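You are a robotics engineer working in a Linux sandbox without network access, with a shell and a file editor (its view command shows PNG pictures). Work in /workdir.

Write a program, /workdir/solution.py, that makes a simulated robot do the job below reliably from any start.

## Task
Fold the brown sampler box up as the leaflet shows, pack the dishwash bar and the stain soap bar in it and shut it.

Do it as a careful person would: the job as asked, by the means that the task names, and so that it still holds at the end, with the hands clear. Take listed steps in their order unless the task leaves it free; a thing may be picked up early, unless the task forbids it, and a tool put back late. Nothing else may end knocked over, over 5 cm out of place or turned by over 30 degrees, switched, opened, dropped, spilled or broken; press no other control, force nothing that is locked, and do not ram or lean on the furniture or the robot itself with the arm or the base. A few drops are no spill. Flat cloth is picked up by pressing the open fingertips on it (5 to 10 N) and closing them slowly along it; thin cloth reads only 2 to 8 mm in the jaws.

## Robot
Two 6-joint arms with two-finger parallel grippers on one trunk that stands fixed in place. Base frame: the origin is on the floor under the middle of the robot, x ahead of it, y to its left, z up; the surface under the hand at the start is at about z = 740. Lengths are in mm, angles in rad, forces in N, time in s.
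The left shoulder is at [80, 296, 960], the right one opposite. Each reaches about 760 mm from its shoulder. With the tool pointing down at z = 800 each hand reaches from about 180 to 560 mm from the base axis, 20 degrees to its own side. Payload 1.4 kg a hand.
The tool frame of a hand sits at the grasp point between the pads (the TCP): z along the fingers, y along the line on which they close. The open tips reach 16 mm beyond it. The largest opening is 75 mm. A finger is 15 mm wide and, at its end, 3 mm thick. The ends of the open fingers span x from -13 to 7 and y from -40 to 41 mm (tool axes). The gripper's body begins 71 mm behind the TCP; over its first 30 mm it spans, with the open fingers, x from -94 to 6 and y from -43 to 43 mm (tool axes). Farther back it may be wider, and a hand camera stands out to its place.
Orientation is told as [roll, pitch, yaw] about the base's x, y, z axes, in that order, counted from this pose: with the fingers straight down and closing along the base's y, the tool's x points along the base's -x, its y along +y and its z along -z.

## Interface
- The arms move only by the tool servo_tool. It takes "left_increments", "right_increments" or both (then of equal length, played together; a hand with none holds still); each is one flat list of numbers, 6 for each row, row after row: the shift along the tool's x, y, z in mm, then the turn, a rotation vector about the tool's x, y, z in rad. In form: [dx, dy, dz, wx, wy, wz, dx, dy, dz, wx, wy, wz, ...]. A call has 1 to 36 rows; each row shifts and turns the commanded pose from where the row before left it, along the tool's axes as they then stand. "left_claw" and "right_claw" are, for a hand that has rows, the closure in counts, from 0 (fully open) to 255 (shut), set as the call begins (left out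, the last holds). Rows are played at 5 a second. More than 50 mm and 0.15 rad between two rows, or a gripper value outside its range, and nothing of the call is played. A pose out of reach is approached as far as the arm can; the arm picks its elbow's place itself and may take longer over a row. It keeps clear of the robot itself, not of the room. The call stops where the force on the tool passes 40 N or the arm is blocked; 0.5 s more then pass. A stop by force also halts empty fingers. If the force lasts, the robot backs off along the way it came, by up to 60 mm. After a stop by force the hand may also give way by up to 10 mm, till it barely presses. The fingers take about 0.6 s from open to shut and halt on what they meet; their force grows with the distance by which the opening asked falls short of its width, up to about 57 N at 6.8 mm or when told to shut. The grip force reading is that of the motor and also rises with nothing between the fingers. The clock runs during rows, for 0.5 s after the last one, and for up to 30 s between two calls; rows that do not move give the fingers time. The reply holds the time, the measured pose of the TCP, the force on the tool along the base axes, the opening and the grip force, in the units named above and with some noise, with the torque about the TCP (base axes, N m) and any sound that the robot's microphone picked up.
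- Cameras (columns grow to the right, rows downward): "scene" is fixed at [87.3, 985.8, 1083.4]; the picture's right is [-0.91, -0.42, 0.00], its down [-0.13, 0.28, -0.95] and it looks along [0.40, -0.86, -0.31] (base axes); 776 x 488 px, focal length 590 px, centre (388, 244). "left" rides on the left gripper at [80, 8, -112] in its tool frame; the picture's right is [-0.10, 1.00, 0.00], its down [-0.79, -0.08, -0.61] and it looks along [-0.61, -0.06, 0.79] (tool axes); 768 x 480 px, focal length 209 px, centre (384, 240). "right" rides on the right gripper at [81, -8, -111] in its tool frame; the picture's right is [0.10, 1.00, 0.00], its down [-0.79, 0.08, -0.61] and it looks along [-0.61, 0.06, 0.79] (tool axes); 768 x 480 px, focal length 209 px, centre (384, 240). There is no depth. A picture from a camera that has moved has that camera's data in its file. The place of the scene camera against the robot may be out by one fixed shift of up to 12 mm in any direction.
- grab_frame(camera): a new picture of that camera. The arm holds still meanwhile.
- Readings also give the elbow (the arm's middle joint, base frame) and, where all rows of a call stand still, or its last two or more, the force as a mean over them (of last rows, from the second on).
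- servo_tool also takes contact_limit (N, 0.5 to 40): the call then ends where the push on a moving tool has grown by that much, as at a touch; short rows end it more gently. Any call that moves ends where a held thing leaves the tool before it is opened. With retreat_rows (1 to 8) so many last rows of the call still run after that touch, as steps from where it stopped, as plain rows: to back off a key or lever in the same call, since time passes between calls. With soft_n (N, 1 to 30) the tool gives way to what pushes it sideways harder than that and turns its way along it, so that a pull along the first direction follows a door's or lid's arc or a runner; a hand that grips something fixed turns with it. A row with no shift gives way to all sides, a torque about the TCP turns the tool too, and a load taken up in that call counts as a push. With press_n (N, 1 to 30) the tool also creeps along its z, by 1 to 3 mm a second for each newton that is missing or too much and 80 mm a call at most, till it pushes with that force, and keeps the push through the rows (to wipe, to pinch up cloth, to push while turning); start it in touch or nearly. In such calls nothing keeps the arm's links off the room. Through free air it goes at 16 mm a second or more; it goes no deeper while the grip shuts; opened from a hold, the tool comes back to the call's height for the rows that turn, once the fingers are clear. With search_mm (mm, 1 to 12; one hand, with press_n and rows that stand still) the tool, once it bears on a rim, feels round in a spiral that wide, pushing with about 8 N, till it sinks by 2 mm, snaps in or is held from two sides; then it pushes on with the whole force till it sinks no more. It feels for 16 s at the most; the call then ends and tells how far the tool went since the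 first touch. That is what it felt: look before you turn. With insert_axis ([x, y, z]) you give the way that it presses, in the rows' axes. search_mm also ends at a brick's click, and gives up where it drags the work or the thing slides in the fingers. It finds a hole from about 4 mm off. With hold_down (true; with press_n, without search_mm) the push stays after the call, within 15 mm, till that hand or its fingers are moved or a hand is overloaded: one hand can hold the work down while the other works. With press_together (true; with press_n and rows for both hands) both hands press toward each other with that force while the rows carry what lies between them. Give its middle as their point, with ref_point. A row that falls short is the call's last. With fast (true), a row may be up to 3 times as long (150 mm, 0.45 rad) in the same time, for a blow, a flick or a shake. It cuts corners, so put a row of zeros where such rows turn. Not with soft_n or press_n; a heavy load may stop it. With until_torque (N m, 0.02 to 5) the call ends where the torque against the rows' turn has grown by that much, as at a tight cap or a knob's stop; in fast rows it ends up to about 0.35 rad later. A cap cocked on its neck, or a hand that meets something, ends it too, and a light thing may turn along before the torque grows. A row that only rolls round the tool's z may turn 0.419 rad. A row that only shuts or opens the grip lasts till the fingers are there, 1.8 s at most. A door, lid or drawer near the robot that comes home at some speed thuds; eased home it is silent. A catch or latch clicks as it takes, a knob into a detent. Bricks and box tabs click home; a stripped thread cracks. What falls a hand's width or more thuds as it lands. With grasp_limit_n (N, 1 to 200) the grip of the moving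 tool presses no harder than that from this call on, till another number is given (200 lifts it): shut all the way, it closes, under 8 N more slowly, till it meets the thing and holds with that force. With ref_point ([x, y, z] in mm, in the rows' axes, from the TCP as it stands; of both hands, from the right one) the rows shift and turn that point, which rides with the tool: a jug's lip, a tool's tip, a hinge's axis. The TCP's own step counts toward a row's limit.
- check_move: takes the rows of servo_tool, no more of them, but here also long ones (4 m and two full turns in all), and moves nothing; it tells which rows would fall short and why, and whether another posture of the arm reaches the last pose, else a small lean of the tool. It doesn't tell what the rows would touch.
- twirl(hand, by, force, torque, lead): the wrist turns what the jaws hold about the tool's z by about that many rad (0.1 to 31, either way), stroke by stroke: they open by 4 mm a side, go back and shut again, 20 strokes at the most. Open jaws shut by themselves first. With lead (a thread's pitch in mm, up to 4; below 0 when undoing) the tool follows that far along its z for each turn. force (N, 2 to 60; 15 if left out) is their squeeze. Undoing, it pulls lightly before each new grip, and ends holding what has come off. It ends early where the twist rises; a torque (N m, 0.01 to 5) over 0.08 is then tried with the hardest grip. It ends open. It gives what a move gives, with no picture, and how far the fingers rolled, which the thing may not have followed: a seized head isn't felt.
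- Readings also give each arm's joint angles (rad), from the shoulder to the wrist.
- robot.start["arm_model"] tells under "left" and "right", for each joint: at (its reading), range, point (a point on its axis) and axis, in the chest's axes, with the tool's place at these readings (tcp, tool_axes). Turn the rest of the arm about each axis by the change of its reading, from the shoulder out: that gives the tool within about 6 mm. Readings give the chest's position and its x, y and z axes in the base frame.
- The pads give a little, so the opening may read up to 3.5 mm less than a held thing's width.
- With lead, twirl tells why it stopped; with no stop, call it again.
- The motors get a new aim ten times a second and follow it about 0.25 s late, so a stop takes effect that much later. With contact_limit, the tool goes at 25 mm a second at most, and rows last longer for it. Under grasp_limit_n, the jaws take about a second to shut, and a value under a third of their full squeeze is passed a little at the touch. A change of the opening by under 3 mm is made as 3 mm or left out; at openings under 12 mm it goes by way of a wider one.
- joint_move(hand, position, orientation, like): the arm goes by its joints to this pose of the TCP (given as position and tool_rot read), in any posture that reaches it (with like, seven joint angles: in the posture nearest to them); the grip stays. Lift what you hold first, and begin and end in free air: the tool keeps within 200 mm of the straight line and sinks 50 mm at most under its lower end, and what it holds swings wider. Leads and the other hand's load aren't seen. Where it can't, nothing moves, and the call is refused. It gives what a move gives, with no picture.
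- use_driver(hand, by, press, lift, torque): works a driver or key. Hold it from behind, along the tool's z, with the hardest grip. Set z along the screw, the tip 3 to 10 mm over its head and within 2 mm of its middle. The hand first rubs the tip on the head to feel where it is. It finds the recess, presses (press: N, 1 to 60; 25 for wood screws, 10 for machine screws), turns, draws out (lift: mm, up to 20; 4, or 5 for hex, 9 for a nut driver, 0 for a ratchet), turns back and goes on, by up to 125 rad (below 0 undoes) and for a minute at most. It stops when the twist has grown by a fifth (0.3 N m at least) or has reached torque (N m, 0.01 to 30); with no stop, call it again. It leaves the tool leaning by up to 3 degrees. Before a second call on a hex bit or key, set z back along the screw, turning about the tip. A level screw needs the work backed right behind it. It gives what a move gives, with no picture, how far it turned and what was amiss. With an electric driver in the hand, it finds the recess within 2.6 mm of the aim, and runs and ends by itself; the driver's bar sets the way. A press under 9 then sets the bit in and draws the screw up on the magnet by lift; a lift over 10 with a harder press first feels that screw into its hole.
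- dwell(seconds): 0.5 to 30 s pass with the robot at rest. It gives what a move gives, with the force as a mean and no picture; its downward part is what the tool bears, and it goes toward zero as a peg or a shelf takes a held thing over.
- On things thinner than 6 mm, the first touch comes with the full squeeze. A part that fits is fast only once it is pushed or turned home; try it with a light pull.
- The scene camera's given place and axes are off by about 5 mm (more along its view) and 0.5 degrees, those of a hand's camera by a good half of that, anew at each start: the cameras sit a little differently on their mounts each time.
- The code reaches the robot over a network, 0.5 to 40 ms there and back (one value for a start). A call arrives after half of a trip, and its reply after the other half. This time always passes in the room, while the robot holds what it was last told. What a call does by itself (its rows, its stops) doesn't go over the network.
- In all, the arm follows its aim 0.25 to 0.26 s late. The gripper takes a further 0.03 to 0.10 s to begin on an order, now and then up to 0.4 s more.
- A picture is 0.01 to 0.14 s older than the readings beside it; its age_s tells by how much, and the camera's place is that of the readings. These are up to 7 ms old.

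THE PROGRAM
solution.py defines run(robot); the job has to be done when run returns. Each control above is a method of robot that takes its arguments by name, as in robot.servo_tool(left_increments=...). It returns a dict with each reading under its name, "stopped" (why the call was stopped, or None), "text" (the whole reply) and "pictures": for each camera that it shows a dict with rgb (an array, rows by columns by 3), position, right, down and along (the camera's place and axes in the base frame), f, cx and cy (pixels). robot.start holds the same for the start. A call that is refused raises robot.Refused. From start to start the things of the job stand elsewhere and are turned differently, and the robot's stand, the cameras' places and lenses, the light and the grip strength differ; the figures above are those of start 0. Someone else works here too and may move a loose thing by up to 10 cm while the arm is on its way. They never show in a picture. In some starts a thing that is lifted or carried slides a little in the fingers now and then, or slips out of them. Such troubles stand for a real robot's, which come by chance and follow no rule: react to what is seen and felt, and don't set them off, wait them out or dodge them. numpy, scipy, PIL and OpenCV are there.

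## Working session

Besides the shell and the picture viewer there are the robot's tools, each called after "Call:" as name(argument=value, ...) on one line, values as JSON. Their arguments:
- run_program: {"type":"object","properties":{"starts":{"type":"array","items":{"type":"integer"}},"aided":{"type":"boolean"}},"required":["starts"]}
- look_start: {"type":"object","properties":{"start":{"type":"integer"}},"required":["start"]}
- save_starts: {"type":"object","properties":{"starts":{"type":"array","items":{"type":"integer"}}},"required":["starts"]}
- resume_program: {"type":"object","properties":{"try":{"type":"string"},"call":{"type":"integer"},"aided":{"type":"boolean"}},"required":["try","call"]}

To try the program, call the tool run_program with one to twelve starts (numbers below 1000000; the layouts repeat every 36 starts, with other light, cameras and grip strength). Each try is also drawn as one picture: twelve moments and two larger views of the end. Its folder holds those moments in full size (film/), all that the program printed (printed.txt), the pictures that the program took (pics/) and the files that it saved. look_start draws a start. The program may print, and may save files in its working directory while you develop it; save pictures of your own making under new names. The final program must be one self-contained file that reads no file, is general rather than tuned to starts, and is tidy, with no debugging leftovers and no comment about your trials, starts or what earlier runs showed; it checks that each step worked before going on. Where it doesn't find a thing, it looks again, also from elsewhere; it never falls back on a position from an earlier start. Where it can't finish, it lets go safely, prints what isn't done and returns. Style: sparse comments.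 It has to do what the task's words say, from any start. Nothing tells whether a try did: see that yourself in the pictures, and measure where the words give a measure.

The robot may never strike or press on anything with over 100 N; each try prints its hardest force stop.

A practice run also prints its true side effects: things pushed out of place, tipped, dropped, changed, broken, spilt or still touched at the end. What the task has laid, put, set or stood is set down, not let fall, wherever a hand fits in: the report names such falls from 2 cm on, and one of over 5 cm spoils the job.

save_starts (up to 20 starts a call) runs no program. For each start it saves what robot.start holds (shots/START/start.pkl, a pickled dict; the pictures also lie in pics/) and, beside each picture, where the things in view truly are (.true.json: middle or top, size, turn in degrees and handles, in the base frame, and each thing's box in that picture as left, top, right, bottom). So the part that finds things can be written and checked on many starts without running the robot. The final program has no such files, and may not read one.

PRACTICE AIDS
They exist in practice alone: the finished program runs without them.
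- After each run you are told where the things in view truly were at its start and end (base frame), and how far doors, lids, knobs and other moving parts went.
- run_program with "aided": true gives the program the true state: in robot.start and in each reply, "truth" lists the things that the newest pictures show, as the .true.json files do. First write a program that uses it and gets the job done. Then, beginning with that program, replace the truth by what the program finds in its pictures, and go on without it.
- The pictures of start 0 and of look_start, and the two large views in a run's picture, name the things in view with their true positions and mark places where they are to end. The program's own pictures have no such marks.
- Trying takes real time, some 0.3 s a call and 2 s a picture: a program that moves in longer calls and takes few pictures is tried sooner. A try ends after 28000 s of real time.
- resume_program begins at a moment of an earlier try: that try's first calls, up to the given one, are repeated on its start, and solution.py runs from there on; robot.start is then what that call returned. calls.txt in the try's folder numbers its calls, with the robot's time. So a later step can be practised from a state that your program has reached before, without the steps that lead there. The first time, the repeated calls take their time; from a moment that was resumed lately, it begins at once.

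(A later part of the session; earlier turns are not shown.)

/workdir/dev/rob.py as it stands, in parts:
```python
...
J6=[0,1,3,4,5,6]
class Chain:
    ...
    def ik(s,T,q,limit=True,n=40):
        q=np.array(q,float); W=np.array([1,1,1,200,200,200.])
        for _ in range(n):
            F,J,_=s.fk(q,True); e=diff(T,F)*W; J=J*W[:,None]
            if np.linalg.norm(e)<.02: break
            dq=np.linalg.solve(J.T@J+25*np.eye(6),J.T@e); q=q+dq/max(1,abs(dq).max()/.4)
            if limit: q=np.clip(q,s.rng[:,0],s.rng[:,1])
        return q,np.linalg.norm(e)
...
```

View /workdir/dev/v.png

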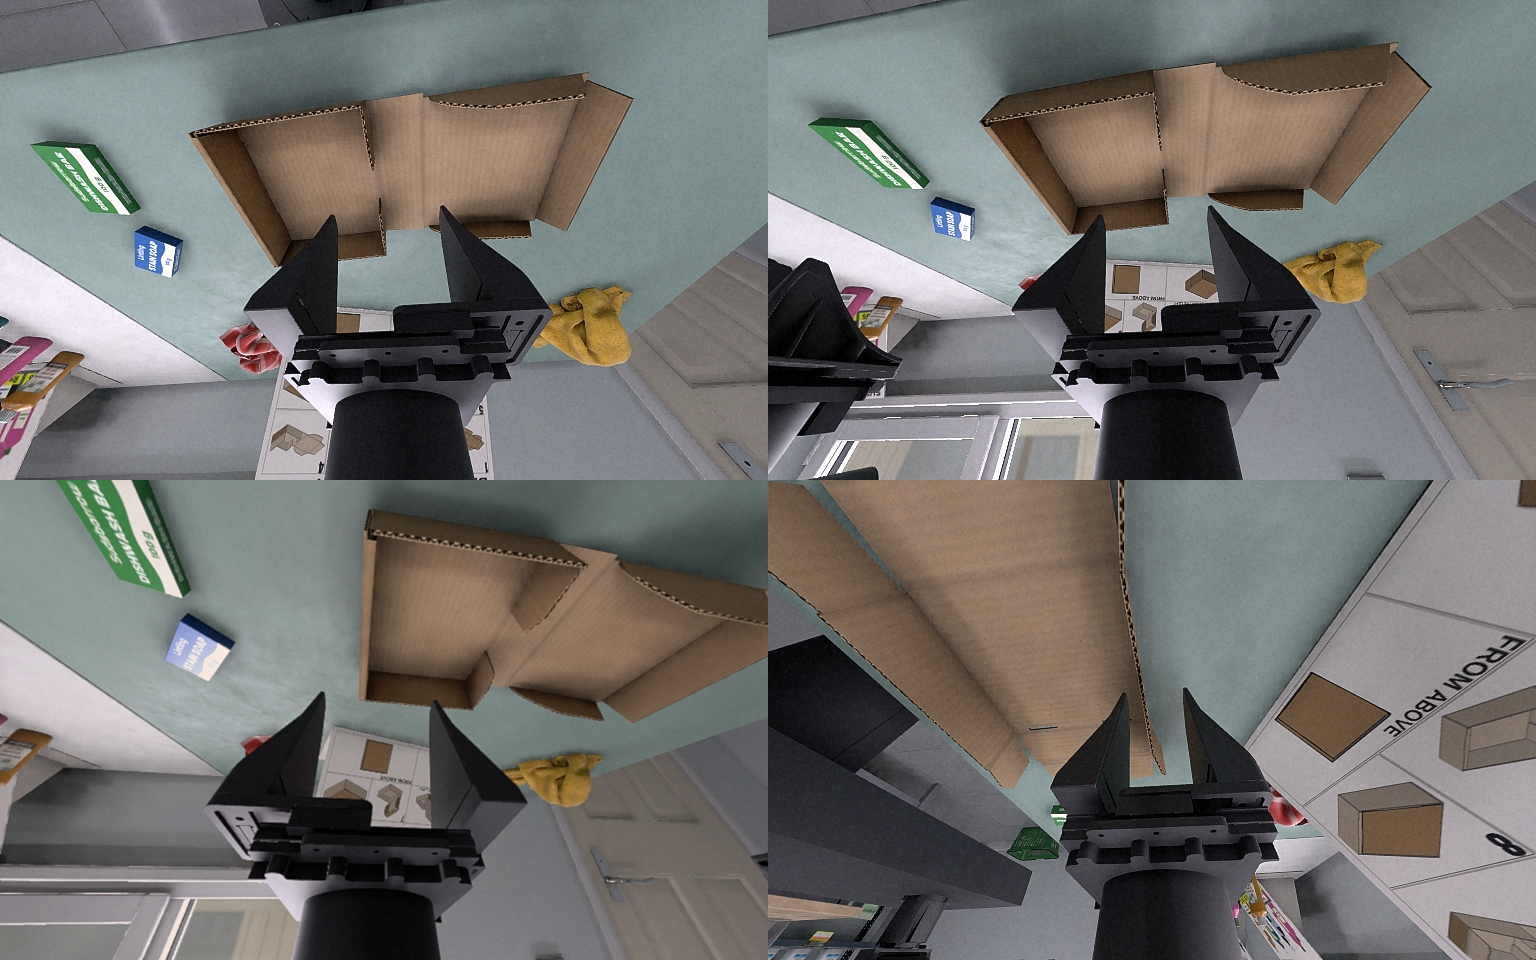

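```bash
cd /workdir; cat runs/020_start13/out.txt | cut -c1-130 | grep -E "set|free|bent|carried" ; cat > dev/t3.py <<'E'
import sys; sys.path.insert(0,'/workdir/dev')
from rob import *
np.set_printoptions(precision=1,suppress=True,linewidth=200)
for run,st in (('003_start0',0),('004_start13',13)):
    try: L=pickle.load(open(f'/workdir/runs/{run}/log.pkl','rb'))
    except Exception as e: print(e); continue
    S=pickle.load(open(f'/workdir/shots/{st}/start.pkl','rb'))
    for h in H:
        ch=Chain(S,h); prev=np.array(S[h+'_joint angles'])[J6]; D=[]
        for k,c,r in L:
            if k!='move' or r['stopped'] or 'short' in r['text']: continue
            q=np.array(r[h+'_joint angles'])[J6]; qc=ch.ik(c[h],q)[0]; D.append((q-prev,qc-q,q)); prev=q
        if not D: continue
        D=np.array(D); print(run,h,len(D))
        for j in range(6):
            p=D[:,0,j]>.02; m=D[:,0,j]<-.02
            print('  j',j,'+',np.round(D[p,1,j]*1e3).astype(int)[:14],'-',np.round(D[m,1,j]*1e3).astype(int)[:14])
E
python3 dev/t3.py
```

```text
pinch sideL -0>10 set 9.9 [-3.  0.]
pinch sideL 10>45 set 19.0 [3. 3.]
carried  l t46 tip [-105.3   13.3   45.7] F [-10.8  -2.   -9. ] [ 6 -4 13] w2.2 g60 [391.0, 113.0, 741.0] 19.0 t0 lesi=72 frwa=1 
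bent     l t49 tip [-49.5  12.2  30.7] F [ 29.1  -7.  -19.2] [-4  3 18] w2.5 g60 [343.0, 104.0, 741.0] 28.0 t0 lesi=141 lebaea=-6 
bent     l t53 tip [-85.3  16.8  46.5] F [ -1.   -6.1 -21. ] [ 0 -5 24] w2.0 g60 [332.0, 105.0, 741.0] 27.0 t0 lesi=90 lebaea=-1 l
set0     l t54 tip [-82.   13.   38.7] F [-8.9  3.3 -3.1] [0 1 3] w25.0 g0 [341.0, 108.0, 741.0] 28.0 t0 lesi=82 lebaea=-1 lefrea=
bent     l t60 tip [-57.   12.6  24.1] F [ 32.7  -8.5 -17.1] [-5  3 15] w2.6 g60 [353.0, 107.0, 741.0] 26.0 t0 lesi=143 lebaea=-8 
bent     l t74 tip [-89.   14.2  39.4] F [-7.5  2.6 -4.9] [ 1 -2  6] w2.2 g60 [347.0, 104.0, 742.0] 24.0 t0 lesi=87 lebaea=-10 lef
set10    l t76 tip [-86.3  12.6  38.5] F [-2.4 -1.  -2.8] [1 0 2] w25.1 g0 [347.0, 104.0, 741.0] 24.0 t0 lesi=86 lebaea=-10 lefrea
bent     l t81 tip [-56.4   9.8  22.7] F [ 22.3  -5.8 -13.7] [-6  6 13] w2.2 g60 [352.0, 108.0, 741.0] 26.0 t0 lesi=145 lebaea=-16
bent     l t116 tip [-88.5  12.8  38.8] F [-3.2 -5.4 -4.2] [ 2 -3  4] w2.2 g60 [346.0, 105.0, 742.0] 24.0 t0 lesi=87 lebaea=-11 le
set30    l t117 tip [-85.3  13.1  37.9] F [  3.8 -10.9  -1.7] [-1  1  0] w25.1 g0 [346.0, 105.0, 742.0] 24.0 t0 lesi=87 lebaea=-11
bent     l t122 tip [-56.4   9.1  22.3] F [  7.7  -0.6 -10.5] [-7  4 13] w2.2 g60 [352.0, 108.0, 741.0] 26.0 t0 lesi=145 lebaea=-1
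bent     l t187 tip [-89.2  11.6  38.8] F [-1.9 -4.4 -4.1] [ 2 -3  1] w2.2 g60 [347.0, 106.0, 742.0] 24.0 t0 lesi=87 lebaea=-12 le
set60    l t189 tip [-87.7  12.5  38.6] F [-0.  -0.7 -2.7] [-1  3  0] w25.1 g0 [347.0, 106.0, 742.0] 24.0 t0 lesi=87 lebaea=-12 le
free     l t193 tip [-90.6   5.3  85.1] F [-2.7 -9.6  4.8] [ 0  0 -2] w40.1 g0 [344.0, 112.0, 742.0] 21.0 t0 lesi=86 lebaea=-12 le
pinch sideR 0>13 set 13.0 [ 1. -1.]
pinch sideR 13>46 set 21.3 [-1. -4.]
carried  l t240 tip [94.6 10.2 38. ] F [-71.   34.   -9.7] [-7  4  7] w2.2 g60 [359.0, 102.0, 741.0] 16.0 t0 risi=79 lesi=85 lebae
bent     l t242 tip [56.8 12.  25. ] F [  3.2   2.7 -14.6] [-1 -2 11] w3.4 g60 [371.0, 110.0, 741.0] 13.0 t0 risi=142 ribaea=-6 ri
bent     l t277 tip [87.3 12.5 40.5] F [ 1.4  3.7 -4.9] [-4  0 10] w2.2 g60 [383.0, 108.0, 743.0] 15.0 t1 risi=88 ribaea=-11 rifre
free     l t281 tip [98.7  5.4 75.2] F [1685.9 -968.1  419.4] [ 3 -2 -3] w40.1 g0 [406.0, 58.0, 742.0] 1.0 t0 risi=86 ribaea=-11 rTraceback (most recent call last):
  File "/workdir/dev/t3.py", line 10, in <module>
    for k,c,r in L:
        ^^^^^
ValueError: too many values to unpack (expected 3)
```

```bash
cd /workdir; ls; ls dev; wc -l dev/*.py; cat solution.py; cat dev/model.py dev/rob.py
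```

```text
dev
pics
runs
shots
solution.py
start0
__pycache__
avg.py
cal.pkl
cal1.py
cal2.py
cal3.py
call.sh
ctl.py
dry.py
geo.py
grip.py
grip2.py
last.sh
lay.py
leaf.png
m.sh
map.py
mock.py
model.py
ops.py
ops2.py
ops3.py
ops4.py
ops5.py
par13.pkl
reach.py
rect.py
rob.py
sheet0.png
sheet1.png
sheet2.png
st2.py
stiff.py
t1.py
t2.py
t3.py
tab.py
try_mock.py
v.png
   27 dev/avg.py
   18 dev/cal1.py
   27 dev/cal2.py
   29 dev/cal3.py
   52 dev/ctl.py
   28 dev/dry.py
   17 dev/geo.py
   13 dev/grip.py
    8 dev/grip2.py
   12 dev/lay.py
   14 dev/map.py
  157 dev/mock.py
   93 dev/model.py
   63 dev/ops.py
  142 dev/ops2.py
  116 dev/ops3.py
  127 dev/ops4.py
  146 dev/ops5.py
   27 dev/reach.py
   12 dev/rect.py
  103 dev/rob.py
   10 dev/st2.py
   24 dev/stiff.py
   11 dev/t1.py
    6 dev/t2.py
   17 dev/t3.py
   15 dev/tab.py
    5 dev/try_mock.py
 1319 total
import sys,re; sys.path.insert(0,'/workdir/dev')
from ops5 import *
def main(R):
    things(R.r); R.mv('right',at([330,-220,900],aim(-Z,-U)))
    B=R.box()
    for p,t in (([340,120,880],0),([330,100,900],-20)):
        R.mv('left',at(p,rot(V,t)@aim(-Z,-U)),claw=0); R.pic('left')
    R.mv('left',at([300,330,900],aim(-Z,-U)))
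    for p,t in (([360,-30,880],-20),):
        R.mv('right',at(p,rot(V,t)@aim(-Z,-U)),claw=0); R.pic('right')
run=wrap(main,'039_start13')
import numpy as np, cv2
from scipy.spatial.transform import Rotation as Rot
HALF=1.5
def mirror(p): return [(-u,v) for u,v in p][::-1]
def flip(p): return [(u,-v) for u,v in p][::-1]
def sym(p): return p+mirror(p)
EAR=[(90,78.2),(143.7,78.2),(143.7,118),(134.5,138.5),(90,138.5)]
WING=[(82,143.5),(86,144),(92,146.2),(103,152.3),(115.5,165.3),(124.5,180),(133.3,202),(133.3,268.5),(82,288)]
SIDE=[(86.5,-78.2),(145,-78.2),(145,78.2),(86.5,78.2)]
PANELS={
 'base':(None,None,None,sym([(86.5,-81.5),(86.5,81.5)])),
 'sideR':('base',(86.5,0),(0,-1),SIDE),
 'sideL':('base',(-86.5,0),(0,1),mirror(SIDE)),
 'bearR':('sideR',(0,78.2),(1,0),EAR),
 'bearL':('sideL',(0,78.2),(1,0),mirror(EAR)),
 'fearR':('sideR',(0,-78.2),(-1,0),flip(EAR)),
 'fearL':('sideL',(0,-78.2),(-1,0),flip(mirror(EAR))),
 'front':('base',(0,-81.5),(-1,0),sym([(88,-139.7),(88,-81.5)])),
 'top':('front',(0,-139.7),(-1,0),sym([(85,-146.4),(85,-139.7)])),
 'inner':('top',(0,-146.4),(-1,0),sym([(30,-203.5),(32,-207),(63,-207),(65,-203.5),(82,-203.5),(85,-146.4)])),
 'back':('base',(0,81.5),(1,0),sym([(88,81.5),(88,139.5)])),
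 'lid':('back',(0,139.5),(1,0),sym([(82,139.5),(82,292.6)])),
 'wingR':('lid',(82,0),(0,-1),WING),
 'wingL':('lid',(-82,0),(0,1),mirror(WING)),
 'flap':('lid',(0,292.6),(1,0),sym([(79.5,292.6),(66.7,342.8)])),
}
NAMES=list(PANELS)
def frames(ang):
    F={}
    for n,(par,piv,ax,_) in PANELS.items():
        if par is None: F[n]=np.eye(4); continue
        T=np.eye(4); T[:3,:3]=Rot.from_rotvec(np.r_[ax,0]*np.radians(ang.get(n,0.))).as_matrix()
        q=np.r_[piv,0]; T[:3,3]=q-T[:3,:3]@q
        F[n]=F[par]@T
    return F
def inside(poly,q):
    poly=np.asarray(poly,float); a=poly; b=np.roll(poly,-1,0)
    x=q[:,0,None]; y=q[:,1,None]
    c=((a[:,1]>y)!=(b[:,1]>y))&(x<(b[:,0]-a[:,0])*(y-a[:,1])/(b[:,1]-a[:,1]+1e-12)+a[:,0])
    return c.sum(1)%2==1
def outline(step=6):
    P=[];N=[]
    for n,(_,_,_,poly) in PANELS.items():
        poly=np.array(poly,float)
        for a,b in zip(poly,np.roll(poly,-1,0)):
            L=np.linalg.norm(b-a); k=max(1,int(L/step)); t=(b-a)/L
            if L<5: continue
            for s in (np.arange(k)+.5)/k: P.append(a+(b-a)*s); N.append([t[1],-t[0]])
    P=np.array(P);N=np.array(N)
    free=np.ones(len(P),bool)
    for n,(_,_,_,poly) in PANELS.items(): free&=~inside(poly,P+3*N)
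    return P[free],N[free]
def cardness(rgb):
    f=cv2.GaussianBlur(rgb.astype('f4'),(0,0),.7)
    return (f[...,0]-f[...,1])/(f.sum(2)+40)
def cam_of(p):
    R=np.array([p['right'],p['down'],p['along']],float).T
    U,_,Vt=np.linalg.svd(R); T=np.eye(4); T[:3,:3]=U@Vt; T[:3,3]=p['position']; return T
def proj(p,Q): return Q[:,:2]/Q[:,2:]*p['f']+[p['cx']-.5,p['cy']-.5]
def samp(im,xy): 
    return cv2.remap(im,xy[...,0].astype('f4'),xy[...,1].astype('f4'),cv2.INTER_LINEAR,borderMode=cv2.BORDER_REPLICATE)
def se3(x):
    T=np.eye(4); T[:3,:3]=Rot.from_rotvec(x[3:]).as_matrix(); T[:3,3]=x[:3]; return T
def app(T,P): return P@T[:3,:3].T+T[:3,3]
def fit_flat(p,T,radii=(30,24,16,10,6,4,3,3)):
    """T: box->camera"""
    P,N=outline(); c=cardness(p['rgb']); H,W=c.shape
    lum=cv2.GaussianBlur(p['rgb'].astype('f4').mean(2),(0,0),.7)
    T0=T.copy(); x=np.zeros(6); sg=np.array([15,15,15,.08,.08,.08])
    for rad in radii:
        T=se3(x)@T0; eye=np.linalg.inv(T)[:3,3]
        z=np.where(((eye[:2]-P)*N).sum(1)>0,-HALF,HALF)
        P3=np.c_[P,z]; Q=app(T,P3); ok=Q[:,2]>30
        a=proj(p,Q); t=proj(p,app(T,P3+np.c_[-N[:,1],N[:,0],0*z]))-a; t/=np.linalg.norm(t,axis=1)[:,None]
        n=np.c_[t[:,1],-t[:,0]]; n*=np.sign(((proj(p,app(T,P3+np.c_[N,0*z]))-a)*n).sum(1))[:,None]
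        ok&=(a[:,0]>3)&(a[:,0]<W-4)&(a[:,1]>3)&(a[:,1]<H-4)
        s=np.arange(-rad-2,rad+2.1,.5)
        xy=a[:,None]+s[None,:,None]*n[:,None]
        v=sum(samp(c,xy+k*t[:,None]) for k in (-2,0,2))/3; l=samp(lum,xy)
        g=v[:,:-4]-v[:,4:]; g[np.minimum(l[:,4:],999)<45]=0; sc=s[2:-2]
        k=np.clip(np.argmax(g*np.exp(-.5*(sc/(1.5*rad))**2),1),1,len(sc)-2); i=np.arange(len(k))
        d=sc[k]+.25*np.clip((g[i,k-1]-g[i,k+1])/(g[i,k-1]-2*g[i,k]+g[i,k+1]-1e-9),-2,2)
        ok&=g[i,k]>.025
        tg=(a+d[:,None]*n)[ok]; no=n[ok]; Pk=P3[ok]
        for it in range(4):
            f=lambda x:((proj(p,app(se3(x)@T0,Pk))-tg)*no).sum(1)
            r=f(x); J=np.array([(f(x+e*1e-3)-r)/1e-3 for e in np.diag(sg)]).T
            w=1/(1+(r/(rad/4))**2)/(rad/3)**2
            x=x-sg*np.linalg.solve(J.T@(J*w[:,None])+np.eye(6),J.T@(w*r)+x/sg)
    return se3(x)@T0,int((abs(r)<1).sum()),float(np.median(abs(r)))
def box_truth(things):
    th={t['name']:t for t in things}; b=th['brown sampler box']; y=np.radians(b['yaw'])
    T=se3(np.r_[b['centre'][:2],741.5,0,0,y]); return T
import pickle, numpy as np
from model import *
np.set_printoptions(precision=1,suppress=True,linewidth=200)
R0=np.diag([-1.,1.,-1.])
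H=('left','right')
def pose(p,R):
    T=np.eye(4); T[:3,:3]=R; T[:3,3]=p; return T
def rpy(r,p,y): return Rot.from_euler('xyz',[r,p,y]).as_matrix()@R0
def read(r,h): return pose(r[h+'_position'],rpy(*r[h+'_tool_rot']))
def rv(R): return Rot.from_matrix(R).as_rotvec()
def diff(A,B): return np.r_[A[:3,3]-B[:3,3],rv(A[:3,:3]@B[:3,:3].T)]
J6=[0,1,3,4,5,6]
class Chain:
    def __init__(s,start,h):
        m=start['arm_model'][h]; C=pose(start['chest position'],np.array(start['chest axes']).T)
        s.at=np.array(m['at'])[J6]; s.rng=np.array(m['range'])[J6]
        s.pt=app(C,np.array(m['point'])[J6]); s.ax=np.array(m['axis'])[J6]@C[:3,:3].T; s.ax/=np.linalg.norm(s.ax,axis=1)[:,None]
        s.T0=C@pose(m['tcp'],Rot.from_matrix(np.array(m['tool_axes']).T).as_matrix())
        s.K=[np.cross(np.eye(3),a) for a in s.ax]
    def fk(s,q,full=False):
        R=np.eye(3); t=np.zeros(3); P=[];A=[]
        for i in range(6):
            P.append(R@s.pt[i]+t); A.append(R@s.ax[i]); d=q[i]-s.at[i]
            Ri=np.eye(3)+np.sin(d)*s.K[i]+(1-np.cos(d))*s.K[i]@s.K[i]
            t=t+R@(s.pt[i]-Ri@s.pt[i]); R=R@Ri
        T=pose(t,R)@s.T0
        if not full: return T
        P=np.array(P);A=np.array(A)
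        return T,np.r_[np.cross(A,T[:3,3]-P).T,A.T],P
    def ik(s,T,q,limit=True,n=40):
        q=np.array(q,float); W=np.array([1,1,1,200,200,200.])
        for _ in range(n):
            F,J,_=s.fk(q,True); e=diff(T,F)*W; J=J*W[:,None]
            if np.linalg.norm(e)<.02: break
            dq=np.linalg.solve(J.T@J+25*np.eye(6),J.T@e); q=q+dq/max(1,abs(dq).max()/.4)
            if limit: q=np.clip(q,s.rng[:,0],s.rng[:,1])
        return q,np.linalg.norm(e)
def interp(A,B,step,turn=.12,n=0):
    w=rv(A[:3,:3].T@B[:3,:3]); d=B[:3,3]-A[:3,3]
    n=n or int(max(1,np.ceil(np.linalg.norm(d)/step),np.ceil(np.linalg.norm(w)/turn)))
    return [pose(A[:3,3]+d*k/n,A[:3,:3]@Rot.from_rotvec(w*k/n).as_matrix()) for k in range(1,n+1)]
def rows(A,path):
    out=[]
    for B in path:
        out+=list(A[:3,:3].T@(B[:3,3]-A[:3,3]))+list(rv(A[:3,:3].T@B[:3,:3])); A=B
    return [float(x) for x in out]
class Rob:
    def __init__(s,robot):
        s.robot=robot; s.r=robot.start; s.log=[('start',None,robot.start)]
        s.cmd={h:read(s.r,h) for h in H}
    def q(s,h): return np.array(s.r[h+'_joint angles'])[J6]
    def play(s,paths,claws={},**kw):
        n=max(map(len,paths.values())); paths={h:p+[p[-1]]*(n-len(p)) for h,p in paths.items()}
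        for k in range(0,n,36):
            a={h+'_increments':rows(s.cmd[h],p[k:k+36]) for h,p in paths.items()}
            a.update({h+'_claw':c for h,c in claws.items()})
            s.r=s.robot.servo_tool(**a,**kw)
            for h,p in paths.items(): s.cmd[h]=p[k:k+36][-1]
            s.log.append(('move',dict(s.cmd),s.r))
            if s.r['stopped']:
                print('STOP',s.r['stopped'][:85])
                for h in H: s.cmd[h]=read(s.r,h)
                break
            if 'short by' in s.r['text']:
                print('SHORT',[l for l in s.r['text'].split('\n') if 'short by' in l])
                for h in paths: s.cmd[h]=read(s.r,h)
        return s.r
    def go(s,h,T,claw=None,step=35,hold=0,**kw):
        p=interp(s.cmd[h],T,step)
        return s.play({h:p+[T]*hold},{} if claw is None else {h:claw},**kw)
    def pic(s,c):
        r=s.robot.grab_frame(camera=c); s.log.append(('pic',c,r)); return r['pictures'][c]
    def save(s): pickle.dump(s.log,open('log.pkl','wb'))
def aim(z,x):
    z=np.array(z,float); z/=np.linalg.norm(z); x=np.array(x,float); x=x-z*(x@z); x/=np.linalg.norm(x); return np.c_[x,np.cross(z,x),z]
def things(r):
    t=r['truth']; SEEN.update({k['name'].replace('brown sampler box','').strip():k for k in (t['things'] if isinstance(t,dict) else t)}); return dict(SEEN)
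SEEN={}
LAST={}
def angs(r):
    th=things(r); b=th.get('',{})
    return f"{b.get('centre')} {b.get('yaw')} t{b.get('tilt')} "+' '.join(f"{''.join(w[:2] for w in n.split())}={t['now']:.0f}" for n,t in th.items() if 'now' in t and abs(t['now']-LAST.get(n,0))>1.5 and not LAST.update({n:t['now']}))
class Cal(Rob):
    def __init__(s,robot,par,st0=None):
        super().__init__(robot); s.ch={h:Chain(st0 or robot.start,h) for h in H}; s.par=par
    def base(s,h):
        x=s.par[h]; c=s.ch[h].pt[0]
        return pose(c,np.eye(3))@se3(x[12:18]*[4,4,4,.01,.01,.01])@pose(-c,np.eye(3))
    def true(s,h): return s.base(h)@s.ch[h].fk(s.q(h)+s.par[h][:6]*.03)
    def tocmd(s,h,T):
        ch=s.ch[h]; o=s.par[h][:6]*.03
        q,e=ch.ik(np.linalg.inv(s.base(h))@T,s.q(h)+o,n=100)
        if e>1: print('unreachable',h,T[:3,3],round(e,1),q)
        return ch.fk(q-o)
    def to(s,h,Ts,claw=None,step=35,hold=0,**kw):
        if not isinstance(Ts,list): Ts=[Ts]
        p=[];A=s.cmd[h]
        for T in Ts: T=s.tocmd(h,T); p+=interp(A,T,step); A=T
        return s.play({h:p+[A]*hold},{} if claw is None else {h:claw},**kw)
TIP=np.array([1,0,16.])
def at(p,R,tip=TIP): return pose(np.array(p,float)-R@tip,R)
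def quiet():
    import sys; sys.stdout=open('out.txt','w',buffering=1)
```

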